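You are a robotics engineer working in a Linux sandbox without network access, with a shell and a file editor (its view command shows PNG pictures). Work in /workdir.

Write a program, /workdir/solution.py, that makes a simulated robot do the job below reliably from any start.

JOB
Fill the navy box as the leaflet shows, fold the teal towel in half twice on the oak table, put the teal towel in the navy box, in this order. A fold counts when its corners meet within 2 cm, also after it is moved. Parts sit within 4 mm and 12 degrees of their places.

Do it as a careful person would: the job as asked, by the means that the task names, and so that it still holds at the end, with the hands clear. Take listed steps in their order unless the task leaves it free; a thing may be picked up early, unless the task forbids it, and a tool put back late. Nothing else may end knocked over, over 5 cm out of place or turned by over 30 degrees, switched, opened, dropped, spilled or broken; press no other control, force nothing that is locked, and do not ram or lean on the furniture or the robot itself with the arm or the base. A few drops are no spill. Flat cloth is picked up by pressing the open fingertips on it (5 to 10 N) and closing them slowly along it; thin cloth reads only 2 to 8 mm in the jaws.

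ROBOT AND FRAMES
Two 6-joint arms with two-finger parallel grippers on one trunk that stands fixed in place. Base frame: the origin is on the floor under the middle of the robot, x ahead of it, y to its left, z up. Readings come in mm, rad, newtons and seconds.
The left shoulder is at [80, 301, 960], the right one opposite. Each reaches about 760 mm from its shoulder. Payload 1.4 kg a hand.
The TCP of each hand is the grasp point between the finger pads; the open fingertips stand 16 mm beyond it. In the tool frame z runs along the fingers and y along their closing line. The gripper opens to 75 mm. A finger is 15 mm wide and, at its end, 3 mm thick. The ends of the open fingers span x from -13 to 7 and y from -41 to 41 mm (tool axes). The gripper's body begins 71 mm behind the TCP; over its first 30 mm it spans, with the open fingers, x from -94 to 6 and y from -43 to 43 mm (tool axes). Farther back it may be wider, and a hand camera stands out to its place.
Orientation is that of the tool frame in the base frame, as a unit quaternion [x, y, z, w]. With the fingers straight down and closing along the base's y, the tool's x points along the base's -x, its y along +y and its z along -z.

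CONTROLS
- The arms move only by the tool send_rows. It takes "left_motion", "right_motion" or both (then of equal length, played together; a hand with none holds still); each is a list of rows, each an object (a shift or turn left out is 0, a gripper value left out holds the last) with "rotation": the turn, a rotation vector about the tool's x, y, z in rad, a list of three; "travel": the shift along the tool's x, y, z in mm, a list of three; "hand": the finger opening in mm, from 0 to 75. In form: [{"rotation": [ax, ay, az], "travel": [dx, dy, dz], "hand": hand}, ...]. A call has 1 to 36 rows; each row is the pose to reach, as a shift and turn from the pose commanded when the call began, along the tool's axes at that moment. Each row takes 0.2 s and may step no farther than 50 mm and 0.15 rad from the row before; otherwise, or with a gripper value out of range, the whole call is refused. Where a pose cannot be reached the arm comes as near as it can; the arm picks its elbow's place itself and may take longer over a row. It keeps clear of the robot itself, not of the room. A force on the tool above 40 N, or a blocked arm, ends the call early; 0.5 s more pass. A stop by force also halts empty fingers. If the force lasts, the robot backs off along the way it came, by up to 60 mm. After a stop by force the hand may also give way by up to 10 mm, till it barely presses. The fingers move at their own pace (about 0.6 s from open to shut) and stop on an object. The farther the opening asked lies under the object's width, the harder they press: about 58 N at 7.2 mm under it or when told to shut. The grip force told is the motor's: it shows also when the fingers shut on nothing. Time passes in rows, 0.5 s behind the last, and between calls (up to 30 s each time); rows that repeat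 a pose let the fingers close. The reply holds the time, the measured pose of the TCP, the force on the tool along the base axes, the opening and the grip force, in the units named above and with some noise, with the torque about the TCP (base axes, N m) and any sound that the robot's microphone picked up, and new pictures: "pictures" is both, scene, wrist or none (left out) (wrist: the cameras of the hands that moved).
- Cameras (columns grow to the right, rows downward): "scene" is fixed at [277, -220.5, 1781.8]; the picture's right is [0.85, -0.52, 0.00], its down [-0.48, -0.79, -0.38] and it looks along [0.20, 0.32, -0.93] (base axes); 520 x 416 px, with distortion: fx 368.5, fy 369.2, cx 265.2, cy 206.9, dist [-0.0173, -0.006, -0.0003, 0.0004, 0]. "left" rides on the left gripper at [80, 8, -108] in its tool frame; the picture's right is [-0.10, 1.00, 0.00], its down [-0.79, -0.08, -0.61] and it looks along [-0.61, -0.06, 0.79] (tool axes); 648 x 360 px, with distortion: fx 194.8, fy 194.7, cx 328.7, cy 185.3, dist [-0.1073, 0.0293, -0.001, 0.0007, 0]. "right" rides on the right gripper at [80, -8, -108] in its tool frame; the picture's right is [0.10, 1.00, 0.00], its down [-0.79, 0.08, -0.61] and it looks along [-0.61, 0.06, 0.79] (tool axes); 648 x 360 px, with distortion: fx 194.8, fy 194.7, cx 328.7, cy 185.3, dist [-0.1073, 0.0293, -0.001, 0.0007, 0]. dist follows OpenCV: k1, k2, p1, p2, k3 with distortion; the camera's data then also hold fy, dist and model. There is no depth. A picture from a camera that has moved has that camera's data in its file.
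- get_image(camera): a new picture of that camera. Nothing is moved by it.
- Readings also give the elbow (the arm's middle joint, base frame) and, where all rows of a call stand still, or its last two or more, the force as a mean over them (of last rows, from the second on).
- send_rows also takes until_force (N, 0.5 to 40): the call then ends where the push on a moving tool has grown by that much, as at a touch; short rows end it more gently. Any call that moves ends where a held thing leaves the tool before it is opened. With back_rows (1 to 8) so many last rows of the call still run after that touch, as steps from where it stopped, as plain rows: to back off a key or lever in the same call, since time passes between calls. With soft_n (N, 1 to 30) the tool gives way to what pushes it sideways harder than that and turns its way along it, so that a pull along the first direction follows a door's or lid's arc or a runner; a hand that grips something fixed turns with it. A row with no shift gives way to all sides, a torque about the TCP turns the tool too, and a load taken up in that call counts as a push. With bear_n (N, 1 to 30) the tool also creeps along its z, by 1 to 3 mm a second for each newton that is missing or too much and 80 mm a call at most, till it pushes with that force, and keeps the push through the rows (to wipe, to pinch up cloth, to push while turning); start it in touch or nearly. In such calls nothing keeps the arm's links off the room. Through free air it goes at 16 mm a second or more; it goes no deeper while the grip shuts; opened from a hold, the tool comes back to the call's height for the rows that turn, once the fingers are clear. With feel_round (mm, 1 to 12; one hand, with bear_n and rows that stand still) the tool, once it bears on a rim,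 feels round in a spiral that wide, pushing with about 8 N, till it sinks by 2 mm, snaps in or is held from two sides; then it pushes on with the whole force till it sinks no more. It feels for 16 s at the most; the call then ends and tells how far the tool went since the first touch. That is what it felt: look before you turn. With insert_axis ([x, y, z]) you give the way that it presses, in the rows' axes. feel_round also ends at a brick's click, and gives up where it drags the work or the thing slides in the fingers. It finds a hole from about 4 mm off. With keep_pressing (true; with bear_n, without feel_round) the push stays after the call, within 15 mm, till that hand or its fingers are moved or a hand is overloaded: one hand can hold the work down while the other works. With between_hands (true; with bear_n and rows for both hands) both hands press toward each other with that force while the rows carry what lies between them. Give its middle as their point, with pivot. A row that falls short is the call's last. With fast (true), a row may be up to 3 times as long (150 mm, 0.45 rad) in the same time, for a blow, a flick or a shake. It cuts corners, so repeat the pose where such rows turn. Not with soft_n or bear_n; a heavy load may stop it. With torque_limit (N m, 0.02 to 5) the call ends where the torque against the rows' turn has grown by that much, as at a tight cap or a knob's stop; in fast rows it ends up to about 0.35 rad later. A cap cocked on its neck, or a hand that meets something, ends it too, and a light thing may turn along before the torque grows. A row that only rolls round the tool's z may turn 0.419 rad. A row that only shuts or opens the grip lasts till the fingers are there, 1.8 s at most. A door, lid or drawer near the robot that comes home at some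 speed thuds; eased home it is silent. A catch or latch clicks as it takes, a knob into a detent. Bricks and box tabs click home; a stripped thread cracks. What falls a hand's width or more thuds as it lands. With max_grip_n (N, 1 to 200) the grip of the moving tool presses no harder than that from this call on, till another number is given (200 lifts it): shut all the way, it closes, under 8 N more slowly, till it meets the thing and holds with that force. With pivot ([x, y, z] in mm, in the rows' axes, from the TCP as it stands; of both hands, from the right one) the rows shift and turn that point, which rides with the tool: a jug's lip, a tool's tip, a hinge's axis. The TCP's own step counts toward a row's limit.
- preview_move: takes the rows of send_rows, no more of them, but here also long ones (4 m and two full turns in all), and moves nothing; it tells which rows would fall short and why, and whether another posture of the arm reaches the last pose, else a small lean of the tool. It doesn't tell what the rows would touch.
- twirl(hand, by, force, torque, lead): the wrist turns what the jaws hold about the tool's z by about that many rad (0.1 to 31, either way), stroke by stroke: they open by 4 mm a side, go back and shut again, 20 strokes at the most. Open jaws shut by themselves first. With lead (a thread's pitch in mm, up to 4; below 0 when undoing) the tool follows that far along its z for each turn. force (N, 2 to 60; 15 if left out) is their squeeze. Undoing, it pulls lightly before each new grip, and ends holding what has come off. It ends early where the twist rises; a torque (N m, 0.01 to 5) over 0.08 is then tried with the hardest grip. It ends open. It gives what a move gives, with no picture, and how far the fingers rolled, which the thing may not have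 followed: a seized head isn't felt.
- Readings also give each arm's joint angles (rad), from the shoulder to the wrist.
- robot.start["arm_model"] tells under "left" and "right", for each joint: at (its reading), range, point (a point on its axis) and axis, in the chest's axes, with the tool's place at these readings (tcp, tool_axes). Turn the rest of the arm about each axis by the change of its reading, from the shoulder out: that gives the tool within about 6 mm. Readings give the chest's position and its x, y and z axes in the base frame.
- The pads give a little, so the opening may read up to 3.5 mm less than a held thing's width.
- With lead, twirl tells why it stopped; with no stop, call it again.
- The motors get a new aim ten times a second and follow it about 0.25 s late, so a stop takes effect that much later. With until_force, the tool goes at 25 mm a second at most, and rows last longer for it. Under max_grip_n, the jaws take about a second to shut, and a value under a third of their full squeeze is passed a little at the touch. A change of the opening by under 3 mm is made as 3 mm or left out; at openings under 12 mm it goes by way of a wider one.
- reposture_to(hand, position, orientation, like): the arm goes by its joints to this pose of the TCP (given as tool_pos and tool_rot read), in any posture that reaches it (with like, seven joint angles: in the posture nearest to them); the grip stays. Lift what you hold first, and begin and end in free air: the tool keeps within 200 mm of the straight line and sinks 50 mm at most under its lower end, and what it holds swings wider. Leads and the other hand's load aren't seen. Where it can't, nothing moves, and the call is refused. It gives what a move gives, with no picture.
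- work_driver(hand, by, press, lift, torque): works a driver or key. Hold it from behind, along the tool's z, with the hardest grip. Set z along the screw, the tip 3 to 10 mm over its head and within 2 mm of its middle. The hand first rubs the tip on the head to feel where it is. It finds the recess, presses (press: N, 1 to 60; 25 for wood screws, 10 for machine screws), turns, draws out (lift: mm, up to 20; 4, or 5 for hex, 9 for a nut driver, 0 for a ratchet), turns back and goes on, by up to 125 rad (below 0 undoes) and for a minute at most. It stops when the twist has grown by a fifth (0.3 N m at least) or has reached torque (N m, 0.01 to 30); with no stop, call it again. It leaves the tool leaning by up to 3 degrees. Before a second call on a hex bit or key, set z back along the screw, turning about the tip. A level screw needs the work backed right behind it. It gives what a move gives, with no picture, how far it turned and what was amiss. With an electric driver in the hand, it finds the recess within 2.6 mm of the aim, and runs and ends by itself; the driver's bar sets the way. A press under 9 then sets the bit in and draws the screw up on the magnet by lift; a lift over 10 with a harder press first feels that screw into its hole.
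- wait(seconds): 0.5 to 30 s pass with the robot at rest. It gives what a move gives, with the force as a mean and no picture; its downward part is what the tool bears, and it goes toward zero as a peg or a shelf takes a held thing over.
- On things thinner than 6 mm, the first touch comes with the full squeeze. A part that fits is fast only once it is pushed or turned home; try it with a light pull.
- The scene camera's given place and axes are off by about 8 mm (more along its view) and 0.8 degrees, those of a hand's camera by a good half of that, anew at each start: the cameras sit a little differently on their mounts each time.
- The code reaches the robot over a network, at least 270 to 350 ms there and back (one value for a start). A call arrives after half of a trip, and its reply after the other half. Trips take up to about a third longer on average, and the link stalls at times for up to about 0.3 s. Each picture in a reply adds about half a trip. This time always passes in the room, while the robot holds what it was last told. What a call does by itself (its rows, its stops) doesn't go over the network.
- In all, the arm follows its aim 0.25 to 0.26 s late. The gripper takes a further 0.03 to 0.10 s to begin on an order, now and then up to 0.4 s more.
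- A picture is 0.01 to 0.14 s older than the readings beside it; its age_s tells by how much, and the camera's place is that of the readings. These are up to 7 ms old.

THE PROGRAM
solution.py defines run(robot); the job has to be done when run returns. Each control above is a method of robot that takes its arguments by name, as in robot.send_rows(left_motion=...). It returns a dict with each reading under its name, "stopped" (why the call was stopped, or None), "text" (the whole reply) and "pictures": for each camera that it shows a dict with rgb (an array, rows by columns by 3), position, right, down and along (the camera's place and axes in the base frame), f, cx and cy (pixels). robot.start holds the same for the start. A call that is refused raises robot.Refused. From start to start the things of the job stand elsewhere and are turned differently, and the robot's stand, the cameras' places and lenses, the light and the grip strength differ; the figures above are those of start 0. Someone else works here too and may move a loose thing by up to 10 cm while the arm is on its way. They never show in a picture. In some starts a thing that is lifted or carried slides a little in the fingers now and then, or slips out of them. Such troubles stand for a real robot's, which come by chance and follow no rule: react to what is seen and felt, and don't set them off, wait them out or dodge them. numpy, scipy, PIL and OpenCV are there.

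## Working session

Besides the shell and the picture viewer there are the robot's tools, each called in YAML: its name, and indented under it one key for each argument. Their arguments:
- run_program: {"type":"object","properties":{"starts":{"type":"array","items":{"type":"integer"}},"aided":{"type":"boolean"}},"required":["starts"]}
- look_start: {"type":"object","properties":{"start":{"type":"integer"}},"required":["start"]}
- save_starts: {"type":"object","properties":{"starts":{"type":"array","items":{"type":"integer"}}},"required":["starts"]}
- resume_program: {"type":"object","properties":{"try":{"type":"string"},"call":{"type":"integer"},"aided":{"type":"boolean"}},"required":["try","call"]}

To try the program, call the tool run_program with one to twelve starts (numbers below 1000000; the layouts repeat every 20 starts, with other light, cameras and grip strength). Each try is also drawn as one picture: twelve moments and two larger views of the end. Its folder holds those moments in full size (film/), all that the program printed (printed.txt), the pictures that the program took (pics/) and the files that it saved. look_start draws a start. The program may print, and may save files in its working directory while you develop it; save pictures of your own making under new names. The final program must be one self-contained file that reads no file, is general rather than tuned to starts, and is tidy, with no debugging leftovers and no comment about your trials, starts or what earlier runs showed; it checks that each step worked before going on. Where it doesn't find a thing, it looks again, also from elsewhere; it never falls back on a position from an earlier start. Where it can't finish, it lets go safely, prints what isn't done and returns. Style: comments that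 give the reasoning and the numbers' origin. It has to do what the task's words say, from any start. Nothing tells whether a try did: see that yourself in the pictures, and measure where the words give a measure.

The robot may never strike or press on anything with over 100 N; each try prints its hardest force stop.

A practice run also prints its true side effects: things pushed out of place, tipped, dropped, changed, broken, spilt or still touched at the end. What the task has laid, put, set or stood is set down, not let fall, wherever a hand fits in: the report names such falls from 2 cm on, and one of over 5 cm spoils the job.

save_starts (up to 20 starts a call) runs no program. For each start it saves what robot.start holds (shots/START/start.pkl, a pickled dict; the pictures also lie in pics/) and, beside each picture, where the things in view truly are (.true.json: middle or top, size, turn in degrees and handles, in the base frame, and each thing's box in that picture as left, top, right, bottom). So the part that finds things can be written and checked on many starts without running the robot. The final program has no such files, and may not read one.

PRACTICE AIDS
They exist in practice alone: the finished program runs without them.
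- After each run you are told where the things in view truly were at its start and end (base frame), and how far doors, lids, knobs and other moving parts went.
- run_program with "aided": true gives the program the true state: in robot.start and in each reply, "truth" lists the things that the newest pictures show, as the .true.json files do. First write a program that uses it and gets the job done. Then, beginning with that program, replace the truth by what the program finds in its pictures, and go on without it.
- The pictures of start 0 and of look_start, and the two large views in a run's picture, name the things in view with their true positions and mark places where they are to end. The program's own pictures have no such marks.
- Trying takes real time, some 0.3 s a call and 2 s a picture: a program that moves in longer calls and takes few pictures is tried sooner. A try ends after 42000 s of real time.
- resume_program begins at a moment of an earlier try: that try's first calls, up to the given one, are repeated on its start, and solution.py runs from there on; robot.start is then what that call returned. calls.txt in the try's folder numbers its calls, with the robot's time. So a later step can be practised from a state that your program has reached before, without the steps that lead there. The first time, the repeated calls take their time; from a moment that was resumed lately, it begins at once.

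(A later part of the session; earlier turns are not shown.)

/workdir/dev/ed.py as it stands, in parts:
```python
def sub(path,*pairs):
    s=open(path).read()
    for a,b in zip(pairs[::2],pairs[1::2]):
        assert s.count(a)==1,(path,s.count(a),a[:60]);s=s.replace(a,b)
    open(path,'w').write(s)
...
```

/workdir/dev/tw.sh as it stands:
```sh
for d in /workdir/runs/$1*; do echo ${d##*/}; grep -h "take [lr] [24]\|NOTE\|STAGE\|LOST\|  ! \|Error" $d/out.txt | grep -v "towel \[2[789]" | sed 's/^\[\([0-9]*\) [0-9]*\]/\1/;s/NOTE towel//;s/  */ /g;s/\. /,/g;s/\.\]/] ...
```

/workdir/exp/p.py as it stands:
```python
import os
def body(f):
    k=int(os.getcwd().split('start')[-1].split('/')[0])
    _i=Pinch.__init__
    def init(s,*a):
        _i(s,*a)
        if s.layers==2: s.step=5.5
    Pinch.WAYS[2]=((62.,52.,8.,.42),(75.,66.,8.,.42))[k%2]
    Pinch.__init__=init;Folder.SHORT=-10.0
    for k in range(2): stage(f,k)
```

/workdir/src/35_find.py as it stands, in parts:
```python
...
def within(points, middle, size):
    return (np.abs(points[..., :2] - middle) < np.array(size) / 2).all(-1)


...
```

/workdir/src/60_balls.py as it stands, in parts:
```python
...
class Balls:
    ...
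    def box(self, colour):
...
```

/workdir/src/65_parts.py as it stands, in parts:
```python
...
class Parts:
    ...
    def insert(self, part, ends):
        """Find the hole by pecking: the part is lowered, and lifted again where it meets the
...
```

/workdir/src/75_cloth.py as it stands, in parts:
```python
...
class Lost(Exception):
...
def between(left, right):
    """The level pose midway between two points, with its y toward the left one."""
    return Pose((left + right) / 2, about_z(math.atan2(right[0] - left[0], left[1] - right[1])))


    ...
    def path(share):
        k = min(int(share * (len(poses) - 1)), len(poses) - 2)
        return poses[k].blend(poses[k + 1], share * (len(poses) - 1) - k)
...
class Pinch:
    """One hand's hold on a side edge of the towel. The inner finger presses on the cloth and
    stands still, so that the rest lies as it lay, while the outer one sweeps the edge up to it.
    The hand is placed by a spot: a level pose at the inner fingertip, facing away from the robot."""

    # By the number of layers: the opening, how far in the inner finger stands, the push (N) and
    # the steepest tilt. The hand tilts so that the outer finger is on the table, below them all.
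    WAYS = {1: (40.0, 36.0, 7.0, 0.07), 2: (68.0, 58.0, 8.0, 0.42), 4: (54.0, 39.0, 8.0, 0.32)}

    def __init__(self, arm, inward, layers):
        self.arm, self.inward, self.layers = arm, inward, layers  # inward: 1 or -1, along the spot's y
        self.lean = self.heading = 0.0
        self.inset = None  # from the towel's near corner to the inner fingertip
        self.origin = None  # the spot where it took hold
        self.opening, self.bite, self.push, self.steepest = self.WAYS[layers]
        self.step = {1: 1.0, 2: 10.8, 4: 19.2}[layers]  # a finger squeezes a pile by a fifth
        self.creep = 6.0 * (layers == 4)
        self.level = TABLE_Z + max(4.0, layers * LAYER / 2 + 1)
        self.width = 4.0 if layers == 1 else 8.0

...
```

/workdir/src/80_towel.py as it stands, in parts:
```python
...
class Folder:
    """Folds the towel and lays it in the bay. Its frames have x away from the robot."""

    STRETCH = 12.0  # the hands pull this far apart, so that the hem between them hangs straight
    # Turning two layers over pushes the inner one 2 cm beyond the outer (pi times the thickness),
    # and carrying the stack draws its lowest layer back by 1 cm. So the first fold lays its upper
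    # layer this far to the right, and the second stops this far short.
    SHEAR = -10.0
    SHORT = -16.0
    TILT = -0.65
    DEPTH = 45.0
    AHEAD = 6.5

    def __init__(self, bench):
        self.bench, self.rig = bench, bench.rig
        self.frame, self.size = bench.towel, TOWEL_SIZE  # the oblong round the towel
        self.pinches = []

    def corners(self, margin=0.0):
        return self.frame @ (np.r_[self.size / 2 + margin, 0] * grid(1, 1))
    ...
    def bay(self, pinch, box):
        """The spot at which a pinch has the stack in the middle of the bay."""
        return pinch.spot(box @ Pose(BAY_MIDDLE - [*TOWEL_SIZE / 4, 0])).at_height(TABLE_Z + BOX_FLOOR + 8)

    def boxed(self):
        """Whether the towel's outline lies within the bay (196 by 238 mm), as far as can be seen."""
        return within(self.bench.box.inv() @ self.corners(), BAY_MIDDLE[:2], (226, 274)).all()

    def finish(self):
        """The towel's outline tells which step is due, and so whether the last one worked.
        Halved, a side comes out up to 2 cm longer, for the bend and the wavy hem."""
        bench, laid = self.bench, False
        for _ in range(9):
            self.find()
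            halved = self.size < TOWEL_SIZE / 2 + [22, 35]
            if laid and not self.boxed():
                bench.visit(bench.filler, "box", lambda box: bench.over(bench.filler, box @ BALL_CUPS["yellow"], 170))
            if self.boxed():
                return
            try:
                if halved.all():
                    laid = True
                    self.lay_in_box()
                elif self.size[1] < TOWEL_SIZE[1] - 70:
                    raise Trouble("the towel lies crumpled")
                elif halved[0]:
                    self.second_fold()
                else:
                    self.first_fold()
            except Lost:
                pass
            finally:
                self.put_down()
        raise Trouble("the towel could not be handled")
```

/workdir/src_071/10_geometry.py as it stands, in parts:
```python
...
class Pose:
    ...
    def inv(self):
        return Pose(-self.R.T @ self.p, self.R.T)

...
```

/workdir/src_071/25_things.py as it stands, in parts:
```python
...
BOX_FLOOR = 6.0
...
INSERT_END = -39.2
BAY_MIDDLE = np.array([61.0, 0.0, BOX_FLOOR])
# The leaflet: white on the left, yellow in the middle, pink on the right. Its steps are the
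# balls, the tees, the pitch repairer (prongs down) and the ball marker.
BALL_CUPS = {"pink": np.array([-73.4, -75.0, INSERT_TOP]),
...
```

```bash
cd /workdir && cat src/30_survey.py src/35_find.py
```

```text
# ---------------------------------------------------------------- self-calibration

class Landmark:
    """A thing with edges of known size, from which a camera can tell where it is."""

    ON_TABLE = np.array([1e-3, 1e-3, 0.1, 30, 30, 0.1])
    ON_CLOTH = np.array([0.02, 0.02, 0.1, 30, 30, 3])

    def __init__(self, edges, pose, sigma=ON_TABLE):
        self.edges, self.sigma = edges, sigma
        self.guess = self.pose = pose

    def spot(self, view, reach=0.0, loose=1.0, balls=()):
        """Find its edges within `reach` of where it is thought to be. Gives the camera's pose
        in its frame and the information on that, or None. `loose` widens the doubt about
        the camera's height and tilt; `balls` hide the cups that they lie in."""
        outline, contrast = self.edges(self.pose.inv() @ view.pose.p)
        outline = outline.placed(self.pose)
        start, reaches = view.pose, (3, 2, 1.5)
        if reach:
            start = best_shift(view, outline, contrast, reach, 8 * (loose - 1)).inv() @ view.pose
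            reaches = (6, 4, 3, 2, 1.5)
        fit = fit_edges(view, lambda twist: outline.drawn(view, start.nudged(twist)),
                        np.repeat([0.012, 5], 3) * loose, contrast, reaches)
        shown = view.inside(outline.drawn(view, start)[0]) & ~view.behind_hand(outline.points)
        for ball in balls:
            shown &= np.linalg.norm(outline.points - ball, axis=1) > BALL_R + 6
        # A chance fit catches under a quarter of the edges that show.
        if fit.used.sum() < max(36, 0.36 * shown.sum()):
            return None
        # Neighbouring edge points share their errors, so they count for less than their number.
        return self.pose.inv() @ start.nudged(fit.values), fit.information / 4


def grid(reach, step):
    """Level offsets on a square grid."""
    line = np.arange(-(reach // step), reach // step + 1) * step
    return np.stack(np.meshgrid(line, line, [0.0], indexing="ij"), -1).reshape(-1, 3)


def best_shift(view, outline, contrast, reach, rise):
    """The shift and level turn (a pose) that lays an outline best on the picture's edges."""
    middle = outline.points.mean(0)
    step = max(2.0, reach / 12)
    best = (-1.0, None)
    for lift in np.arange(-(rise // 12), rise // 12 + 1) * 12:
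        shifts = grid(reach, step)[:, None] + middle + UP * lift
        for angle in np.arange(-3, 4) * 0.04:
            turned = outline.placed(Pose(-about_z(angle) @ middle, about_z(angle)))
            inner, outer = (view.colours(view.project(turned.points + turned.outward * gap + shifts))
                            for gap in (-step - 0.5, step + 0.5))
            strength, fitting = contrast(inner, outer)
            scores = (np.minimum(strength / (outer.max(-1) + 1), 0.4) * fitting).sum(1)
            if scores.max() > best[0]:
                best = (scores.max(), Pose(shifts[scores.argmax(), 0] - about_z(angle) @ middle,
                                           about_z(angle)))
    return best[1]


class Survey:
    """Least-squares estimate of how arms and cameras depart from their readings.

    The readings come from the motors, so the true hand is off by degrees. Each arm gets an
    offset for every joint, a sag with the weight on it, a shift and lean of its foot and a
    turn of its camera. All sightings of the box and the block are solved together, which also
    brings the two arms and the scene camera into one frame."""

    ARM_SIGMA = np.r_[np.radians([1, 2, 2, 3, 3, 3]),  # joint offsets
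                      np.radians([0.6, 0.6, 0.4]),     # sag of shoulder, elbow and wrist
                      np.radians([0.4, 0.4]), [20, 20, 20],  # the foot's lean and shift
                      np.radians([0.35, 0.35, 0.35])]  # the camera's turn on its mount
    SCENE_SIGMA = np.r_[np.radians([0.6, 0.6, 0.6]), 8, 8, 8]
    PLAY = np.r_[np.radians([0.25, 0.25, 0.25]), 0.8, 0.8, 0.8]  # what no model explains

    def __init__(self):
        self.errors = {"left": np.zeros(17), "right": np.zeros(17), "scene": np.zeros(6)}
        self.mount = {}  # each hand's camera in its tool's frame
        self.sightings = []

    @staticmethod
    def _sag(q):
        """How much of their full load shoulder, elbow and wrist bear: the links' level reach."""
        fore = q[1] + q[2] - math.pi / 2 - FOREARM_BEND
        hand = math.sin(q[1] + q[2] + q[3])
        return np.array([(math.sin(q[1]) + 0.7 * math.cos(fore) + 0.2 * hand) / 1.9,
                         (math.cos(fore) + 0.3 * hand) / 1.3, hand])

    def _joint_errors(self, side, q):
        errors = self.errors[side][:6].copy()
        errors[1:4] += self.errors[side][6:9] * self._sag(q)
        return errors

    def _foot(self, side):
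        errors = self.errors[side]
        lean = turn([errors[9], errors[10], 0])
        return Pose(SHOULDER[side] - lean @ SHOULDER[side] + errors[11:14], lean)

    def tool(self, side, q):
        """Where the tool truly is when its joints read q."""
        return self._foot(side) @ forward(side, q + self._joint_errors(side, q))[0]

    def joints_for(self, side, pose):
        """What the joints must read for the tool to be truly at this pose."""
        q = inverse(side, self._foot(side).inv() @ pose)
        return q - self._joint_errors(side, q - self.errors[side][:6])

    def camera_on_tool(self, view):
        """A hand's camera in its tool's frame. It is turned about the fingertips, as their
        place in the picture is known from the fingers' own outline."""
        R = turn(self.errors[view.name][14:])
        mount = self.mount.setdefault(view.name, forward(view.name, view.joints)[0].inv() @ view.told)
        return Pose(FINGERTIP - R @ FINGERTIP, R) @ mount

    def place(self, view):
        """Give a picture the camera pose that the estimate holds for it."""
        if view.name == "scene":
            view.pose = view.told.nudged(self.errors["scene"])
        else:
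            view.tool = self.tool(view.name, view.joints)
            view.pose = view.tool @ self.camera_on_tool(view)
        return view

    def _slopes(self, view):
        """How the camera turns and shifts with each error of its arm."""
        if view.name == "scene":
            return np.eye(6)
        side, eye = view.name, view.pose.p
        foot = self._foot(side)
        _, points, axes = forward(side, view.joints + self._joint_errors(side, view.joints))
        axes = np.vstack([axes @ foot.R.T, np.eye(3)[:2], view.tool.R.T])
        points = np.vstack([foot @ points, [foot @ SHOULDER[side]] * 2, [view.tool @ FINGERTIP] * 3])
        turns = np.c_[axes, np.cross(axes, eye - points)]
        return np.vstack([turns[:6], turns[1:4] * self._sag(view.joints)[:, None], turns[6:8],
                          np.eye(6)[3:], turns[8:]]).T

    def _solve(self):
        marks = list({id(mark): mark for _, mark, _, _ in self.sightings}.values())
        at = {"left": 0, "right": 17, "scene": 34}
        at.update({id(mark): 40 + 6 * k for k, mark in enumerate(marks)})
        sigma = np.concatenate([self.ARM_SIGMA, self.ARM_SIGMA, self.SCENE_SIGMA]
                               + [mark.sigma for mark in marks])
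        for _ in range(3):
            values = np.concatenate([self.errors[name] for name in ("left", "right", "scene")]
                                    + [mark.guess.twist_to(mark.pose) for mark in marks])
            normal, pull = np.diag(sigma ** -2), -values / sigma ** 2
            for view, mark, seen, information in self.sightings:
                self.place(view)
                eye = mark.pose @ seen
                own = self._slopes(view)
                slopes = np.zeros((6, len(sigma)))
                slopes[:, at[view.name]:at[view.name] + own.shape[1]] = own
                k = at[id(mark)]
                slopes[:, k:k + 6] = -np.eye(6)
                slopes[3:, k:k + 3] = np.cross(eye.p - mark.pose.p, np.eye(3)).T
                gap = view.pose.twist_to(eye)
                weight = information / (1 + gap @ information @ gap / 60)  # outliers fade
                normal += slopes.T @ weight @ slopes
                pull += slopes.T @ weight @ gap
            change = np.linalg.solve(normal, pull)
            for name, errors in self.errors.items():
                errors += change[at[name]:at[name] + len(errors)]
            for mark in marks:
                mark.pose = mark.pose.nudged(change[at[id(mark)]:at[id(mark)] + 6])

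    def learn(self, view, mark, seen, sharp):
        """Take in what Landmark.spot found. The picture's pose is then exact relative to the
        landmark, also where the arm's model is a little off."""
        loose = sharp + np.diag(self.PLAY ** -2)
        self.sightings.append((view, mark, seen, sharp - sharp @ np.linalg.solve(loose, sharp)))
        self._solve()
        self.place(view)
        view.pose = view.pose.nudged(np.linalg.solve(loose, sharp @ view.pose.twist_to(mark.pose @ seen)))
        if view.name != "scene":
            view.tool = view.pose @ self.camera_on_tool(view).inv()

    def count(self, name):
        """How many sightings a camera has made."""
        return sum(view.name == name for view, *_ in self.sightings)

    def sight_fingers(self, view):
        """How far the camera sits from its told place on the hand, judged by the open fingertips
        in a picture: a list with that shift, or an empty one."""
        told = self.mount[view.name]
        fingers = [finger_outline(view.opening, sign) for sign in (1, -1)]
        both, seen = Outline.joined(fingers), []
        for finger in fingers:
            pixels, normals = finger.drawn(view, told)
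            moved = pixels + grid(15, 1.0)[:, None, :2]
            step, fitting = finger_edge(view.colours(moved - normals * 1.2), view.colours(moved + normals * 1.2))
            seen.append(moved[(np.sqrt(step) * fitting).sum(1).argmax()])
        shift = least_squares(lambda by: (view.project(both.points, told.shifted(by))
                                          - np.vstack(seen)).ravel(), np.zeros(3)).x
        fit = fit_edges(view, lambda twist: both.drawn(view, told.nudged(twist)),
                        [0.007] * 3 + [8] * 3, finger_edge, (3, 2, 1.5), np.r_[0, 0, 0, shift])
        if fit.used.reshape(2, -1).sum(1).min() < 13:
            return []
        return [FINGERTIP - told @ (told.nudged(fit.values).inv() @ FINGERTIP)]

    def shift_camera(self, side, by):
        self.mount[side] = self.mount[side].shifted(by)
        self._solve()


# ---------------------------------------------------------------- finding things anywhere

CELL = 5.0
# All that the arms can reach of the table, and a margin, as a map with a point for each cell.
TABLE_MAP = np.stack(np.meshgrid(np.arange(100, 900, CELL), np.arange(-1000, 1000, CELL), [TABLE_Z],
                                 indexing="ij"), -1)[:, :, 0]
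STENCIL = grid(240, CELL).reshape(97, 97, 3)


def within(points, middle, size):
    return (np.abs(points[..., :2] - middle) < np.array(size) / 2).all(-1)


def area_against(inside, outside):
    """Weights that give the mean over one area less the mean over another."""
    return inside / inside.sum() - outside / outside.sum()


def best_match(view, height, layers, stencils, angles, enough):
    """Lay a picture flat at a height over the table, split it into layers of colour and slide
    a stencil over each. Gives the pose where they score best, or None below `enough`."""
    maps = layers(view.colours(view.project(TABLE_MAP + UP * height)))
    best = (enough, None)
    for angle in angles:
        score = sum(cv2.filter2D(layer.astype(np.float32), -1, weights.astype(np.float32),
                                 borderType=cv2.BORDER_CONSTANT)
                    for layer, weights in zip(maps, stencils(STENCIL @ about_z(angle))))
        if score.max() > best[0]:
            best = (score.max(), Pose(TABLE_MAP.reshape(-1, 3)[score.argmax()], about_z(angle)))
    return best[1]


FULL_TURN = np.radians(np.arange(-180, 180, 5))


def find_box(view):
    """A green insert beside a navy bay, in which the towel may lie. The leaflet's pictures of
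    them are far too small to match."""
    def layers(rgb):
        return is_green(rgb), is_navy(rgb) | is_teal(rgb)

    def stencils(at):
        insert = within(at, (-100, 0), (122, 242))
        return (area_against(insert, within(at, (-100, 0), (162, 282)) & ~insert) * 0.6,
                area_against(within(at, (61, 0), (200, 242)), insert) * 0.4)

    return best_match(view, INSERT_TOP, layers, stencils, FULL_TURN, 0.55)


def find_block(view):
    """Redder wood than the table, with three dark cups along one side."""
    def layers(rgb):
        wood = is_wood(rgb)
        if not wood.any():
            return wood, wood
        red, blue = rgb[..., 0] + 5, rgb[..., 2] + 5
        warmth = np.log(red / blue) - np.median(np.log(red / blue)[wood])  # the block's is 0.3
        return (np.clip(warmth / 0.25, 0, 1) * ~IS_BALL["yellow"](rgb),
                np.clip(2.2 - red / np.median(red[wood]) / 0.4, 0, 1) * (red > blue))

    def stencils(at):
        top = within(at, 0, BLOCK_SIZE[:2])
        cups = sum(np.linalg.norm((at - cup)[..., :2], axis=-1) < CUP_R for cup in BLOCK_CUPS) > 0
        return (area_against(top, within(at, 0, BLOCK_SIZE[:2] + 40) & ~top) * 0.6,
                area_against(cups, top & ~cups) * 0.4)

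    return best_match(view, BLOCK_TOP, layers, stencils, FULL_TURN, 0.45)


def find_towel(view, size, enough=0.55):
    """A teal oblong of this size, its first side pointing away from the robot."""
    def stencils(at):
        cloth = within(at, 0, size)
        return [area_against(cloth, within(at, 0, size + 40) & ~cloth)]

    return best_match(view, LAYER, lambda rgb: [is_teal(rgb)], stencils,
                      np.radians(np.arange(-44, 45, 2)), enough)


def facing(view, points):
    """For each point, two directions square to its line of sight."""
    sight = points - view.pose.p
    across = np.cross(sight, view.pose.R[:, 1])
    both = np.stack([across, np.cross(sight, across)], -2)
    return both / np.linalg.norm(both, axis=-1, keepdims=True)


def circle(radius, count):
    angles = np.arange(count) * 2 * math.pi / count
    return np.c_[np.cos(angles), np.sin(angles)] * radius


def find_ball(view, colour, near=None, reach=0.0):
    """The middle of a ball: a disc of its colour and size, with no more of that colour round
    it, that lies on the table or on one of the things. None if there is no such disc."""
    is_ball = IS_BALL[colour]
    spots = TABLE_MAP.reshape(-1, 3) + UP * BALL_R if near is None else near + grid(reach, 3.0)
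    spots = spots[is_ball(view.colours(view.project(spots)))]
    if not len(spots):
        return None
    disc, ring = np.vstack([circle(7, 6), circle(16, 14)]), circle(31, 20)
    inner, outer = (view.colours(view.project(spots[:, None] + offsets @ facing(view, spots)))
                    for offsets in (disc, ring))
    ground = (is_wood(outer) | is_teal(outer) | is_green(outer) | is_navy(outer)).mean(1)
    score = is_ball(inner).mean(1) - is_ball(outer).mean(1) + np.minimum(ground - 0.6, 0)
    if score.max() < 0.55:
        return None
    best = spots[score.argmax()]
    middle = spots[(score > score.max() - 0.1) & (np.linalg.norm(spots - best, axis=1) < 20)].mean(0)
    across = facing(view, middle)
    contrast = rim_of_ball(np.median(inner[score.argmax()], 0))

    def fitted(guess):
        rim = Outline.ring(guess, BALL_R, 32, np.c_[across.T, np.cross(*across)])
        fit = fit_edges(view, lambda shift: rim.placed(Pose(shift)).drawn(view), [8, 8, 6], contrast,
                        (4, 4, 2.5, 1.5, 1.5))
        return fit.used.sum(), guess + fit.values

    # Its size in the picture tells its distance, so a ball that sits higher comes out right too.
    # A flat line of sight may have put the guess 3 cm off; from near by, that defeats a single fit.
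    shifts = (0, -14, 14, -28, 28) if norm(middle - view.pose.p) < 250 else (0,)
    count, place = max((fitted(middle + unit(middle - view.pose.p) * shift) for shift in shifts),
                       key=lambda option: option[0])
    if count >= 15:
        return place
    return middle if view.name == "scene" else None
```

```bash
cd /workdir && cat src/40_rig.py src/50_bench.py
```

```text
# ---------------------------------------------------------------- moving the arms

ROW_SHIFT = 38.0  # mm and
ROW_TURN = 0.12   # rad to a row, which leaves room for the lead under the limits of 50 and 0.15
MAX_ROWS = 36
WIDE_OPEN = 75.0
# Dry friction leaves a moving joint about this far behind its aim.
JOINT_LAG = np.array([0.0025, 0.0065, 0.006, 0.0035, 0.002, 0.002])
JOINT_STIFFNESS = np.array([80e3, 80e3, 80e3, 10e3, 10e3, 10e3])  # N mm for each rad off its aim
SAFE_Z = TABLE_Z + 120  # the TCP's height at which the fingers clear the tees by 2 cm
REACH_MARGIN = 0.06     # rad to spare in every joint


class Trouble(Exception):
    """A step that could not be done; the text says which."""


def paced(path, speed):
    """Poses, a row apart, along path(share). The pace builds up and dies down over two rows,
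    as the soft joints would swing after a sudden start."""
    shares = np.linspace(0, 1, 41)
    poses = [path(share) for share in shares]
    steps = np.array([a.twist_to(b) for a, b in zip(poses, poses[1:])])
    cost = np.r_[0, np.cumsum(np.maximum(np.linalg.norm(steps[:, :3], axis=1) / ROW_TURN,
                                         np.linalg.norm(steps[:, 3:], axis=1) / speed) + 1e-9)]
    pace = np.ones(math.ceil(cost[-1]) + (cost[-1] > 1))
    if len(pace) > 2:
        pace[[0, -1]] = 0.5
    return [path(share) for share in np.interp(np.cumsum(pace) / pace.sum() * cost[-1], cost, shares)]


def holding(point, R, at):
    """The tool pose with axes R that brings its own point `at` to a point."""
    return Pose(point - R @ at, R)


class Arm:
    """One arm. Its methods take true poses; a row is what the joints should then read."""

    def __init__(self, rig, side):
        self.rig, self.side = rig, side
        self.halted()
        self.adrift = False
        self.barred = []  # joint angles that the robot would not go to, for its own body

    def halted(self):
        """A stop has set the aim to about where the arm is."""
        self.aim = forward(self.side, self.joints)[0]
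        self.wanted, self.lead = self.joints, np.zeros(6)
        self.droop = np.zeros(6)  # the twist by which the aim must lie off to bear a load
        self.push = 0.0           # N that the fingertips are to press down with
        self.adrift = True

    def _reading(self, name):
        return self.rig.reply[f"{self.side}_{name}"]

    @property
    def joints(self):
        return joints_of(self.side, self._reading("joint angles"))

    @property
    def pose(self):
        return self.rig.survey.tool(self.side, self.joints)

    @property
    def opening(self):
        return float(self._reading("gripper_width"))

    @property
    def force(self):
        return np.array(self.rig.reply.get(f"{self.side}_mean force", self._reading("ft_force")))

    def bearing(self, point):
        x, y, _ = point - SHOULDER[self.side]
        return math.atan2(y, x)

    def slack(self, pose):
        q = self.rig.survey.joints_for(self.side, pose)
        return min(joint_slack(q), stand_gap(self.side, q) / 100, *(norm(q - bar) - 0.15 for bar in self.barred))

    def eased(self, pose, about=FINGERTIP, margin=REACH_MARGIN):
        """The pose, leant away from or toward the arm's foot no farther than its reach needs."""
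        point = pose @ about
        axis = unit(np.cross(point - SHOULDER[self.side], UP))
        tried = []
        for angle in sorted(np.arange(-30, 65) * 0.02, key=abs):
            leant = holding(point, turn(axis * angle) @ pose.R, about)
            tried.append((self.slack(leant), leant))
            if tried[-1][0] >= margin:
                break
        return max(tried, key=lambda option: option[0])[1]

    def row(self, pose):
        q = self.rig.survey.joints_for(self.side, pose)
        if joint_slack(q) < -0.02:
            raise Trouble(f"the {self.side} arm cannot reach {np.round(pose.p)}")
        return q

    def line(self, q0, q1, speed=ROW_SHIFT):
        """Rows along a straight line."""
        start, end = forward(self.side, q0)[0], forward(self.side, q1)[0]
        rows = [inverse(self.side, pose) for pose in paced(lambda share: start.blend(end, share), speed)]
        return rows if min(map(joint_slack, rows)) > -0.022 else self.swing(q0, q1, speed)

    def swing(self, q0, q1, speed=ROW_SHIFT):
        """Rows round the arm's foot: bearing, distance, height and the wrist's joints change
        evenly. Unlike a straight line, this stays within reach and within the joints' ranges."""
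        side = self.side
        p0, p1 = ((forward(side, q)[0].p - SHOULDER[side]) @ about_z(q[0]) for q in (q0, q1))

        def path(share):
            q = q0 + (q1 - q0) * share
            by_joints = forward(side, q)[0]
            even = Pose(SHOULDER[side] + about_z(q[0]) @ (p0 + (p1 - p0) * share), by_joints.R)
            return by_joints.blend(even, np.clip(joint_slack(inverse(side, even)) / 0.04 + 0.5, 0, 1))

        return [inverse(side, pose) for pose in paced(path, speed)]

    def route(self, pose, height=SAFE_Z):
        """Rows up to a height, round to above a pose and down to it."""
        now = self.rig.survey.tool(self.side, self.wanted)
        rows = [self.wanted]
        if now.p[2] < height - 5:
            rows += self.line(rows[-1], self.row(self.eased(now.at_height(height))))
        if pose.p[2] < height - 5:
            rows += self.swing(rows[-1], self.row(self.eased(pose.at_height(height))))
            return rows[1:] + self.line(rows[-1], self.row(pose), 25)
        return rows[1:] + self.swing(rows[-1], self.row(pose))

    def aim_for(self, q):
        """The pose to ask for: each joint is led by its lag, the way it is going, and by as
        much as it yields under the push. Merely aiming lower would make the soft wrist skid."""
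        self.lead = np.clip(self.lead + (q - self.wanted) * 10, -JOINT_LAG, JOINT_LAG)
        self.wanted = q
        tool, points, axes = forward(self.side, q)
        levers = np.cross(axes, tool @ FINGERTIP - points)[:, 2]
        return forward(self.side, q + self.lead - self.push * levers / JOINT_STIFFNESS)[0].nudged(self.droop)

    def play(self, rows, opening=None, **options):
        return self.rig.play({self: (rows, opening)}, **options)

    def move(self, pose, speed=ROW_SHIFT, opening=None):
        return self.play(self.line(self.wanted, self.row(self.eased(pose, margin=0.0)), speed), opening)

    def travel(self, pose, opening=None, height=SAFE_Z):
        self.droop = np.zeros(6)
        whole = self.play(self.route(pose, height), opening)
        if whole and self.adrift:
            self.anchor()
        return whole

    def grip(self, opening, **options):
        """Work the fingers. The lead is taken back, or the joints would creep on toward it."""
        self.lead = np.zeros(6)
        return self.play([self.wanted], opening, **options)

    def anchor(self):
        """Rows count from the last aim, which a stop leaves unknown by some millimetres.
        A move by the joints to where the arm already is sets it anew."""
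        q = self.joints
        aim = forward(self.side, q)[0]
        try:
            self.rig.reply = self.rig.robot.reposture_to(
                hand=self.side, position=aim.p.tolist(), like=list(self._reading("joint angles")),
                orientation=Rotation.from_matrix(aim.R).as_quat().tolist())
        except self.rig.robot.Refused:
            return
        self.aim, self.wanted, self.lead, self.adrift = aim, q, np.zeros(6), False

    def settle(self, pose, within, back=0.0):
        """In free air: if the TCP has missed its place, aim off by as much. Friction holds a
        joint that is to turn back, so for fine work the hand comes down again from `back`."""
        miss = self.pose.twist_to(pose)
        if norm(miss[3:]) > within:
            self.droop = self.droop + miss
            high, low = self.row(self.eased(pose.raised(back), margin=0.0)), self.wanted
            self.play([high, high] + self.line(high, low, 5))

    def approach(self, pose, speed, within=2.0):
        """Lower the open fingers round a thing. Tells whether they got there freely: closing on
        something that they stand on would wedge them with great force."""
        if not self.move(pose, speed) or self.force[2] > 4 and self.pose.p[2] > pose.p[2] + 3:
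            return False
        if norm(self.pose.p - pose.p) < 9:
            self.settle(pose, within, 9)
        return norm(self.pose.p - pose.p) < 4.5

    def set_down(self):
        """Lower what the fingers hold till it touches, let go and rise."""
        if self._reading("finger_force") > 5:
            self.droop = np.zeros(6)
            low = self.row(self.eased(self.pose.at_height(TABLE_Z + 18)))
            self.play(self.line(self.wanted, low, 5), 0, until_force=8)
            self.grip(min(self.opening + 24, WIDE_OPEN))
            self.move(self.pose.raised(60), 15)

    def needs(self, view, seen):
        """A point or pose in a picture just taken, as this arm's readings need it."""
        return self.pose @ view.tool.inv() @ seen

    def look(self):
        return self.rig.look(self.side)


class Rig:
    """The robot, its last reply and what has been learnt about its errors."""

    def __init__(self, robot):
        self.robot = robot
        self.reply = robot.start
        self.survey = Survey()
        self.left, self.right = Arm(self, "left"), Arm(self, "right")
        self.arms = {"left": self.left, "right": self.right}

    def play(self, tracks, **options):
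        """Send each arm its rows and its opening, one number or one to a row. The shorter
        track waits at its end. Tells whether all rows were run."""
        steps, last = [], {arm: arm.aim for arm in tracks}
        for k in range(max(len(rows) for rows, _ in tracks.values())):
            aims = {arm: arm.aim_for(rows[min(k, len(rows) - 1)]) for arm, (rows, _) in tracks.items()}
            twists = [last[arm].twist_to(aims[arm]) for arm in tracks]
            pieces = 1 + int(max(max(norm(t[:3]) / 0.145, norm(t[3:]) / 48) for t in twists))
            steps += [(k, {arm: last[arm].blend(aims[arm], (n + 1) / pieces) for arm in tracks})
                      for n in range(pieces)]
            last = aims
        for first in range(0, len(steps), MAX_ROWS):
            chunk = steps[first:first + MAX_ROWS]
            motions = {}
            for arm, (_, opening) in tracks.items():
                rows = motions[f"{arm.side}_motion"] = []
                for k, aims in chunk:
                    step = arm.aim.inv() @ aims[arm]
                    rows.append({"rotation": turn_vector(step.R).tolist(), "travel": step.p.tolist()})
                    if opening is not None:
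                        rows[-1]["hand"] = float(np.ravel(opening)[min(k, np.size(opening) - 1)])
                arm.aim = chunk[-1][1][arm]
            self.reply = self.robot.send_rows(**motions, **options)
            for arm in tracks:
                if re.search(f"{arm.side} hand out of reach.*robot's body", self.reply["text"]):
                    arm.barred.append(arm.joints)
            if self.reply["stopped"] or "out of reach" in self.reply["text"]:
                # A stop holds both arms where they are, also one that had no rows.
                for arm in self.arms.values() if self.reply["stopped"] else tracks:
                    arm.halted()
                return False
        return True

    def look(self, name):
        view = View(name, self.robot.get_image(camera=name)["pictures"][name])
        if name != "scene":
            view.joints, view.opening = self.arms[name].joints, self.arms[name].opening
        return self.survey.place(view)


# ---------------------------------------------------------------- keeping track of the table

def box_distance(points, pose, low, high):
    """Distance of points from a box that spans low to high in the frame of a pose."""
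    local = pose.inv() @ points
    return np.linalg.norm(np.maximum(np.maximum(low - local, local - high), 0), axis=-1)


def hand_spheres(opening):
    """Spheres round the upper fingers, the gripper's body and the camera: x, y, z, radius."""
    fingers = [(x, sign * (opening / 2 + radius / 2), z, radius) for sign in (1, -1)
               for x, z, radius in ((-1, 8, 8), (-7, -12, 13), (-16, -42, 20))]
    body = [(x, y, -90, 22) for x in (-15, -72) for y in (-22, 22)]
    return np.array(fingers + body + [(88, 0, -118, 26)], float)


class Bench:
    """Where the things stand, kept up to date from the pictures, and how to get at them."""

    def __init__(self, robot):
        self.rig = Rig(robot)
        self.survey = self.rig.survey
        self.marks = {}    # the box and the block
        self.balls = {}    # each ball's middle
        self.towel = None  # the open towel's pose
        self.filler = self.fetcher = None  # the arm on the box's side, and the other

    @property
    def box(self):
        return self.marks["box"].pose

    @property
    def block(self):
        return self.marks["block"].pose

    def raised_hand(self, arm, bearing, distance, lean):
        """A pose 22 cm over the table, from which the hand's camera overlooks much of it."""
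        return arm.eased(Pose(SHOULDER[arm.side] + about_z(bearing) @ [distance, 0, 0], hand_axes(bearing, lean)))

    def nearer_arm(self, point):
        return self.rig.left if point[1] > 0 else self.rig.right

    def park(self, *arms, bearing=1.0):
        """Fold arms back to their own sides, out of each other's way and the scene camera's."""
        tracks = {}
        for arm in arms or self.rig.arms.values():
            pose = self.raised_hand(arm, bearing if arm.side == "left" else -bearing, 270, 0.25)
            if norm(arm.pose.p - pose.p) > 40:
                tracks[arm] = (arm.route(pose), None)
        if tracks:
            self.rig.play(tracks)

    def make_way_for(self, arm):
        other = self.rig.right if arm is self.rig.left else self.rig.left
        self.park(other)

    def overviews(self):
        """Pictures of the whole table, from ever other places."""
        self.park()
        yield self.rig.look("scene")
        self.park(bearing=0.0)
        yield self.rig.look("scene")
        for arm, outward in ((self.rig.left, 1), (self.rig.right, -1)):
            self.make_way_for(arm)
            for bearing, distance in ((0.0, 190), (0.6, 240), (-0.6, 240), (0.0, 340)):
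                arm.travel(self.raised_hand(arm, bearing * outward, distance, 0.0))
                yield arm.look()

    def search(self, finders):
        """Run finders (by the name of their thing) over the overviews until each has a result."""
        found = {}
        for view in self.overviews():
            results = {name: find(view) for name, find in finders.items() if name not in found}
            found.update({name: result for name, result in results.items() if result is not None})
            if len(found) == len(finders):
                return found
        raise Trouble("cannot find the " + " or the ".join(name for name in finders if name not in found))

    def over(self, arm, point, height, heading=0.0, lean=0.0):
        """A pose from which the camera has a point in clear view, short of the fingertips.
        The heading counts from the arm's bearing."""
        R = hand_axes(arm.bearing(point) + heading, lean)
        sight = np.array([15.0, 0.0, height])
        return arm.eased(holding(point, R, sight), sight)

    def look_round(self):
        """Find all things, then learn each arm's errors from the thing on its side."""
        finders = {"box": find_box, "block": find_block, "towel": lambda view: find_towel(view, TOWEL_SIZE)}
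        found = self.search(finders)
        self.towel = found["towel"]
        box_is_left = found["box"].p[1] > found["block"].p[1]
        self.filler, self.fetcher = (self.rig.left, self.rig.right)[::1 if box_is_left else -1]
        self.calibrate(self.filler, "box", found["box"] @ [-90, 0, INSERT_TOP])
        self.calibrate(self.fetcher, "block", found["block"] @ [0, 0, BLOCK_TOP])
        # The scene camera sees both things, which ties the two arms into one frame.
        self.park()
        view = self.rig.look("scene")
        for mark in self.marks.values():
            sighting = mark.spot(view, 60)
            if sighting:
                self.survey.learn(view, mark, *sighting)
        self.towel = self.search({"towel": finders["towel"]})["towel"]
        for colour in BALL_CUPS:
            self.seek_ball(colour)

    def seek_ball(self, colour):
        """Find a ball anywhere. A pale patch may pass for one in a single picture, so the nearer
        hand is pointed at each find for a second look; it stays high and well short of the leaflet."""
        for view in self.overviews():
            ball = find_ball(view, colour)
            if ball is not None:
                arm = self.nearer_arm(ball)
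                distance = norm((ball - SHOULDER[arm.side])[:2])
                lean = np.clip(math.atan2(distance - 330, 200), 0, 0.9)
                self.make_way_for(arm)
                arm.travel(self.raised_hand(arm, np.clip(arm.bearing(ball), -0.8, 0.8), np.clip(distance, 230, 330), lean))
                view = arm.look()
                ball = find_ball(view, colour, ball, 45)
            if ball is not None:
                self.balls[colour] = self.resting(ball, view.pose.p)
                return
        raise Trouble(f"cannot find the {colour} ball")

    def resting(self, ball, eye):
        """A ball's distance is hard to see; so move it along the line of sight to where it rests."""
        height = TABLE_Z + BALL_R + LAYER * within(self.towel.inv() @ ball, 0, TOWEL_SIZE)
        if within(self.box.inv() @ ball, 0, BOX_SIZE[:2]):
            on_insert = (self.box.inv() @ ball)[0] < INSERT_END
            height = TABLE_Z + BALL_R + (INSERT_TOP if on_insert else BOX_FLOOR)
        for cup in [self.block @ cup for cup in BLOCK_CUPS] + [self.box @ cup for cup in BALL_CUPS.values()]:
            if norm((ball - cup)[:2]) < 22:
                height = cup[2] + BALL_SEATED
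        return eye + (ball - eye) * (height - eye[2]) / (ball - eye)[2]

    def calibrate(self, arm, name, point):
        """Look at a landmark with the wrist turned several ways, so that the joints' errors can
        be told apart; until then the hand may be off by 5 cm, and stays high. Then look at the
        fingers against the towel."""
        edges, find = LANDMARKS[name]
        self.make_way_for(arm)
        for height, heading, lean in ((190, 0.0, 0.0), (160, 0.9, 0.1), (160, -0.9, 0.1), (190, 0.0, 0.55)):
            arm.travel(self.over(arm, point, height, heading, lean), WIDE_OPEN)
            view = arm.look()
            pose = None if name in self.marks else find(view)
            mark = Landmark(edges, pose) if pose else self.marks.get(name)
            sighting = mark and mark.spot(view, 36, 4 if self.survey.count(arm.side) < 3 else 2)
            if sighting:
                self.marks[name] = mark
                self.survey.learn(view, mark, *sighting)
        if self.survey.count(arm.side) < 2:
            raise Trouble(f"the {arm.side} hand's camera cannot make out the {name}")
        found, side = [], np.sign(point[1] - self.towel.p[1])
        for x, y, heading in ((-60, 60, 0.0), (-50, 20, 0.3), (-80, 40, -0.3), (-30, 0, 0.0),
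                              (0, 100, 0.0), (-20, 110, 0.3), (10, 80, -0.3)):
            pose = self.over(arm, self.towel @ [x, y * side, 0], 75, heading, 0.0)
            if arm.slack(pose) < REACH_MARGIN:
                continue
            arm.travel(pose, WIDE_OPEN, TABLE_Z + 75)
            view = arm.look()
            found += self.survey.sight_fingers(view)
            sighting = self.marks[name].spot(view, 16, 2)
            if sighting:
                self.survey.learn(view, self.marks[name], *sighting)
            if len(found) == 2:
                break
        if found:
            self.survey.shift_camera(arm.side, np.mean(found, 0))

    def watch(self, arm, name):
        """Look at the box or the block from where the arm is. Gives the picture and the thing's
        pose as this arm's readings need it, or None if it is not in sight."""
        view, mark = arm.look(), self.marks[name]
        balls = self.balls.values()
        sighting = mark.spot(view, balls=balls) or mark.spot(view, 24, balls=balls)
        if not sighting:
            pose = LANDMARKS[name][1](view)
            mark = pose and self.landmark(name, pose)
            sighting = mark and mark.spot(view, 16, balls=balls)
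            if not sighting:
                return view, None
        found = view.pose @ sighting[0].inv()
        # The arms are known to 3 mm; if the thing is farther off, it has been moved.
        shift = self.marks[name].pose.twist_to(found)
        if norm(shift[3:5]) > 6 or abs(shift[2]) > 0.03:
            mark = self.landmark(name, found)
        self.marks[name] = mark
        self.survey.learn(view, mark, *sighting)
        return view, arm.needs(view, mark.pose)

    def find_again(self, name):
        """Seek the box or the block in the overviews. They are good to a centimetre, so what
        was known before holds if they agree with it."""
        pose = self.search({name: LANDMARKS[name][1]})[name]
        if norm((pose.p - self.marks[name].pose.p)[:2]) > 20:
            self.marks[name] = self.landmark(name, pose)

    def landmark(self, name, pose):
        """A fresh landmark that stands level, on the table or on the towel."""
        on_cloth = name == "block" and within(self.towel.inv() @ pose.p, 0, TOWEL_SIZE)
        level = Pose(pose.p, about_z(pose.yaw)).at_height(TABLE_Z + LAYER * on_cloth)
        return Landmark(LANDMARKS[name][0], level, Landmark.ON_CLOTH if on_cloth else Landmark.ON_TABLE)

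    def visit(self, arm, name, pose_for, opening=None, height=SAFE_Z):
        """Go to a pose that depends on where the box or the block stands, and follow the thing
        if it has been moved. Gives what watch gives and that pose, corrected alike; or nothing
        but None where the way was cut short."""
        self.make_way_for(arm)
        for _ in range(4):
            before = self.marks[name].pose
            pose = pose_for(before)
            if not arm.travel(pose, opening, height):
                return None, None, None
            view, here = self.watch(arm, name)
            if here is None:
                self.find_again(name)
            elif norm(here.p - before.p) < 12:
                return view, here, here @ before.inv() @ pose
        raise Trouble(f"lost sight of the {name}")

    def room(self, pose, opening, but=None):
        """The least distance of the hand from the box, the block and the balls but one."""
        spheres = hand_spheres(opening)
        points = pose @ spheres[:, :3]
        gaps = [points[:, 2] - TABLE_Z,
                box_distance(points, self.box, BOX_SIZE * [-0.5, -0.5, 0], BOX_SIZE * [0.5, 0.5, 0.6]),
                box_distance(points, self.box, np.array([-140, -110, 0]), np.array([-125, 110, 78])),
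                box_distance(points, self.block, BLOCK_SIZE * [-0.5, -0.5, 0], BLOCK_SIZE * [0.5, 0.5, 0.7]),
                box_distance(points, self.block, np.array([-116, -57, 0]), np.array([102, -17, 78]))]
        gaps += [np.linalg.norm(points - ball, axis=1) - BALL_R
                 for colour, ball in self.balls.items() if colour != but]
        return float((np.array(gaps) - spheres[:, 3]).min())


LANDMARKS = {"box": (box_edges, find_box), "block": (block_edges, find_block)}
```

```bash
cd /workdir && cat exp/t1.py exp/t2.py exp/t0.py exp/full.py; cat dev/two.py dev/drag.py
```

```text
def stage(f,k):
    try: (f.first_fold,f.second_fold,f.lay_in_box)[k]()
    except Lost: say('LOST');f.put_down();f.find();raise
    f.find();C=truec()
    ex=''
    if k==0:
        d=np.round(C[0]-C[3]),np.round(C[1]-C[2]);ex=f'L{d[0][:2]} R{d[1][:2]} gap{(f.bench.box.inv()@C[1:3])[:,1].min()-125:.0f}'
    else: ex=rel(F2)
    if k==2: ex+=f' bay{(f.bench.box.inv()@f.frame.p-BAY_MIDDLE)[:2].round()}'
    say('STAGE',k,f.size.round(),ex);checkpoint(f'f{k+1}',f)
def run(robot):
    bench=Bench(robot);bench.look_round();setoff(bench);Carrier(bench).put_aside(Folder(bench).bed());checkpoint('look',bench)
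    f=Folder(bench);f.find();say('open',f.size.round())
    body(f)
def rel(a):
    C=truec();d=np.round(C-C[3]).astype(int);sp=max(norm((C[i]-C[j])[:2]) for i,j in a)
    return f"2nd{d[0,:2].tolist()} 3rd{d[1,:2].tolist()} top{d[2,:2].tolist()} z{np.round(C[:3,2]-C[3,2]).astype(int).tolist()} ** {sp:.0f}".replace(', ',',')
F1=[(0,3),(1,2)];F2=list(itertools.combinations(range(4),2))
_take=Pinch.take
def take(self,corner):
    C=truec();e=np.zeros(3) if C is None else min(C-corner.p,key=lambda v:norm(v[:2]))
    try: _take(self,corner)
    finally: say(' take',self.arm.side[0],self.layers,'inset',self.inset[:2].round(),'tip',(corner.inv()@self.tip)[:2].round(),'op',self.arm.opening,'F',self.arm.force[2].round(),f'{self.lean:.2f}/{self.heading}')
Pinch.take=take
_foot=Folder.foot
def foot(self,guess,reach):
    r=_foot(self,guess,reach);C=truec();fr=r or guess
    say(' foot',None if r is None else (r.p-guess.p)[:2].round(),'' if C is None else np.round(fr.inv()@C[[3,2]])[:,:2].tolist());return r
Folder.foot=foot
def truec():
    t=_REC.truth.get('teal towel');return None if not t else np.array(t[0]['own_corners'])+OFF
def tc(frame=None):
    C=truec()
    if C is None: return ''
    if frame is not None: C=Pose(frame.p*[1,1,0]+[0,0,740],frame.R).inv()@C
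    return str(np.round(C).astype(int).tolist()).replace(' ','')+f" top{_REC.truth['teal towel'][0]['top_z']-740:.0f}"
OFF=np.zeros(3)
def setoff(bench):
    """truth -> survey frame, from box and block"""
    global OFF
    OFF=np.mean([bench.marks[k].pose.p-_REC.truth[n][0]['centre'] for k,n in(('box','navy box'),('block','wooden stock block')) if n in _REC.truth],0)*[1,1,0];bench.OFF=OFF
def resume(path,robot):
    global OFF
    s=restore('/workdir/runs/'+path+'.pkl');f=s[0] if isinstance(s,tuple) else s;b=getattr(f,'bench',f);b.rig.robot=robot;OFF=getattr(b,'OFF',OFF)
    return s
Arm.push=0.0
_steps=steps
def steps(bench,carrier):
    def wrap(w,s):
        def g():
            try: s()
            except Trouble as e: say('NOTE',w,e);raise
            if w=='look round' and _REC.truth: setoff(bench)
            tag={'look round':'look','bring the block within reach':'block','box the white ball':'balls','box ball marker':'parts','clear the towel':'filled'}.get(w)
            if tag: checkpoint(tag,(bench,carrier))
        return w,g
    return [wrap(*x) for x in _steps(bench,carrier)]
_find=Folder.find
def find(f):
    _find(f);C=truec();k=getattr(f,'k',0);f.k=k+1;ex=''
    if C is not None:
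        if f.size[1]>300: ex=f'L{np.round(C[0]-C[3])[:2]} R{np.round(C[1]-C[2])[:2]} gap{(f.bench.box.inv()@C[1:3])[:,1].min()-125:.0f}' if f.size[0]<200 else ''
        else: ex=rel(F2)+(f' bay{(f.bench.box.inv()@f.frame.p-BAY_MIDDLE)[:2].round()}' if f.boxed() else '')
    say('NOTE towel',f.size.round(),ex);checkpoint(f't{k}',f)
Folder.find=find
_pd=Folder.put_down
def pd(f):
    if f.pinches: say('NOTE put_down',[p.arm.opening for p in f.pinches])
    _pd(f)
Folder.put_down=pd
"""mid-flip picture and the next picture, per run"""
from lib import *
ims=[]
for d in sum((sorted(glob.glob(f"/workdir/runs/{r.replace('_','_start')}{'' if '_' in r else '*'}")) for r in sys.argv[1:]),[]):
    run=d.split('/')[-1];T=[l for l in open(d+'/out.txt') if ' 2 inset' in l]
    if not T: continue
    n0=int(T[-1][1:].split()[0])
    for k,x in enumerate([x for x in load(run) if x[0]>=n0 and x[1]=='get_image'][:2]):
        im=list(x[3]['pictures'].values())[0]['rgb']
        if k:
            m=ndimage.binary_opening(is_teal(im.astype(float)),np.ones((5,5)));lb=ndimage.label(m)[0];y,x0=np.argwhere(lb==np.bincount(lb[lb>0]).argmax()).mean(0).astype(int)
            im=cv2.resize(im[max(y-50,0):y+50,max(x0-55,0):x0+55],(170,150),interpolation=cv2.INTER_CUBIC)
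        else: im=cv2.resize(im[0:230,190:450],(170,150),interpolation=cv2.INTER_AREA)
        im=im[...,::-1].astype(np.float32);ims.append(lab(np.clip(im*125/im.mean(),0,255).astype(np.uint8),run.replace('start','') if not k else ''))
mont(ims,6)
"""per box carry: y offsets (2nd,3rd,top) at each picture from the 4-layer pinch on, and the bottom corner's move"""
from lib import *
for run in sys.argv[1:]:
  for d in sorted(glob.glob(f'/workdir/runs/{run}*')):
    name=d.split('/')[-1];T=[l for l in open(d+'/out.txt') if ' 4 inset' in l]
    if not T: continue
    n0=int(T[-1][1:].split()[0]);L=load(name);o=[];C0=None
    R={n:r for n,_,_,r in L}
    for n,_,_,r in L:
        t=[t for t in r.get('truth',[]) if t['name']=='teal towel'] if r['pictures'] else 0
        if not t: continue
        C=np.array(t[0]['own_corners'])
        if n<n0: C0=C;continue
        if n<n0+10: o.append(str(np.round((C-C[3])[:3,1]-(C0-C0[3])[:3,1]).astype(int).tolist()).replace(' ','')+f'{(C-C0)[3,1]:.0f}')
    def ax(n):
        Rm=Rotation.from_quat(R[n]['right_tool_rot']).as_matrix();return f"{Rm[0,2]:.2f},{Rm[1,2]:.2f}/{R[n]['right_gripper_width']}"
    print(name[4:],' '.join(o),[ax(n) for n in (n0,n0+1,n0+3,n0+5) if 'right_tool_rot' in R[n]])
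```

```bash
cd /workdir && sh dev/tw.sh 082 | cut -c1-330; cat dev/ed.py
```

```text
082_start40
125 [148,378] L[-1,10] R[-7,12] gap120|131 l 2 [45,51] tip [50,42] op 7.0 F 4.0 0.45/0.0|138 [138,183] 2nd[-2,8] 3rd[1,4] top[6,-3] z[5,20,22] ** 14|
082_start41
114 [151,380] L[19,9] R[ 0,15] gap57|120 l 2 [45,68] tip [50,54] op 6.8 F 6.0 0.25/0.0|127 [152,178] 2nd[16,12] 3rd[19,7] top[11,-1] z[11,17,18] ** 20|
082_start42
111 [151,383] L[1,8] R[ 5,15] gap126|116 ! stopped in row 13 (left hand): the held thing left the tool; the commanded pose is now the measured one []|117 l 2 [44,53] tip [51,47] op 7.0 F 4.0 0.20/0.0|125 [137,182] 2nd[2,10] 3rd[1,-2] top[2,-2] z[0,18,24] ** 12|
082_start49
103 [152,387] L[ 0,10] R[-3,11] gap68|110 l 2 [41,68] tip [42,57] op 8.9 F 5.0 0.20/0.0|117 [142,187] 2nd[0,8] 3rd[2,8] top[13,-47] z[4,22,56] ** 57|
082_start53
108 [146,384] L[-5,9] R[ 0,14] gap147|115 l 2 [43,66] tip [44,55] op 9.7 F 7.0 0.20/0.0|122 [148,182] 2nd[-6,10] 3rd[6,11] top[7,3] z[3,11,21] ** 15|
082_start57
126 [150,382] L[3,8] R[ 0,12] gap122|133 ! stopped in row 16 (left hand): the held thing left the tool; the commanded pose is now the measured one []|134 l 2 [45,64] tip [49,56] op 7.4 F 5.0 0.35/0.0|142 [142,188] 2nd[3,9] 3rd[0,16] top[-7,5] z[4,16,16] ** 16|
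082_start62
110 [148,382] L[ 1,11] R[ 4,15] gap120|117 l 2 [42,52] tip [47,41] op 7.4 F 6.0 0.20/0.0|124 [137,182] 2nd[1,11] 3rd[4,3] top[2,-1] z[2,20,25] ** 12|
082_start64
132 [151,384] L[8,8] R[ 1,12] gap120|140 ! stopped in row 13 (left hand): the held thing left the tool; the commanded pose is now the measured one []|141 l 2 [42,54] tip [48,45] op 7.4 F 6.0 0.20/0.0|149 [142,186] 2nd[6,8] 3rd[4,1] top[6,-4] z[4,18,24] ** 12|
082_start67
116 [150,379] L[ 0,10] R[-6,14] gap70|123 r 2 [43,67] tip [46,58] op 8.7 F 7.0 0.20/0.0|130 [138,187] 2nd[-1,10] 3rd[3,8] top[7,-62] z[5,22,47] ** 72|
082_start68
95 [150,384] L[-1,7] R[-8,13] gap123|102 l 2 [42,54] tip [47,41] op 8.8 F 6.0 0.20/0.0|109 [148,189] 2nd[-1,6] 3rd[15,16] top[14,-2] z[5,19,23] ** 22|
082_start69
97 [148,381] L[0,8] R[-3,12] gap73|103 l 2 [43,66] tip [47,55] op 8.9 F 6.0 0.20/0.0|110 [148,182] 2nd[-1,8] 3rd[10,6] top[11,-3] z[4,19,26] ** 16|
082_start70
111 [149,386] L[ 0,10] R[-7,12] gap164|118 l 2 [45,53] tip [52,43] op 7.0 F 6.0 0.35/0.0|125 [132,188] 2nd[-2,7] 3rd[6,7] top[5,-3] z[6,19,21] ** 12|
def sub(path,*pairs):
    s=open(path).read()
    for a,b in zip(pairs[::2],pairs[1::2]):
        assert s.count(a)==1,(path,s.count(a),a[:60]);s=s.replace(a,b)
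    open(path,'w').write(s)
def between(path,a,b,new):
    s=open(path).read();i=s.index(a);j=s.index(b,i) if b else len(s)
    open(path,'w').write(s[:i]+new+s[j:])
```

```bash
cd /workdir && cat > /tmp/e.py <<'E'
import sys;sys.path.insert(0,'dev')
from ed import *
sub('src/75_cloth.py','2: (68.0, 58.0, 8.0, 0.42)','2: (62.0, 52.0, 8.0, 0.42)','2: 10.8,','2: 5.5,')
sub('src/80_towel.py','SHORT = -16.0','SHORT = -13.0','AHEAD = 6.5','AHEAD = 5.0')
between('src/80_towel.py','    def boxed(self):','    def finish','''    def boxed(self):
        """Whether the folded towel lies in the bay. It has 2 cm of play there, and its outline
        is seen to within 1.5 cm."""
        return within(self.bench.box.inv() @ self.frame.p, BAY_MIDDLE[:2], 70) and (self.size < BAY_SIZE).all()

''')
sub('src/25_things.py','BAY_MIDDLE = np.array([61.0, 0.0, BOX_FLOOR])\n','BAY_MIDDLE = np.array([61.0, 0.0, BOX_FLOOR])\nBAY_SIZE = np.array([196.0, 238.0])\n')
E
python3 /tmp/e.py; printf 'def body(f):\n    for k in range(3): stage(f,k)\n' > exp/p.py; sh dev/t.sh; cat dev/build.py
```

```text
2495 lines
"""python3 dev/build.py [final | exp files...]"""
import glob,sys
s=''.join(open(f).read() for f in sorted(glob.glob('/workdir/src/*.py')))
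if sys.argv[1:]!=['final']:
    for f in sys.argv[1:]: s+='\n\n'+open(f).read()
    s+=open('/workdir/dev/wrap.py').read()
compile(s,'solution.py','exec')
open('/workdir/solution.py','w').write(s);print(len(s.split('\n')),'lines')
```

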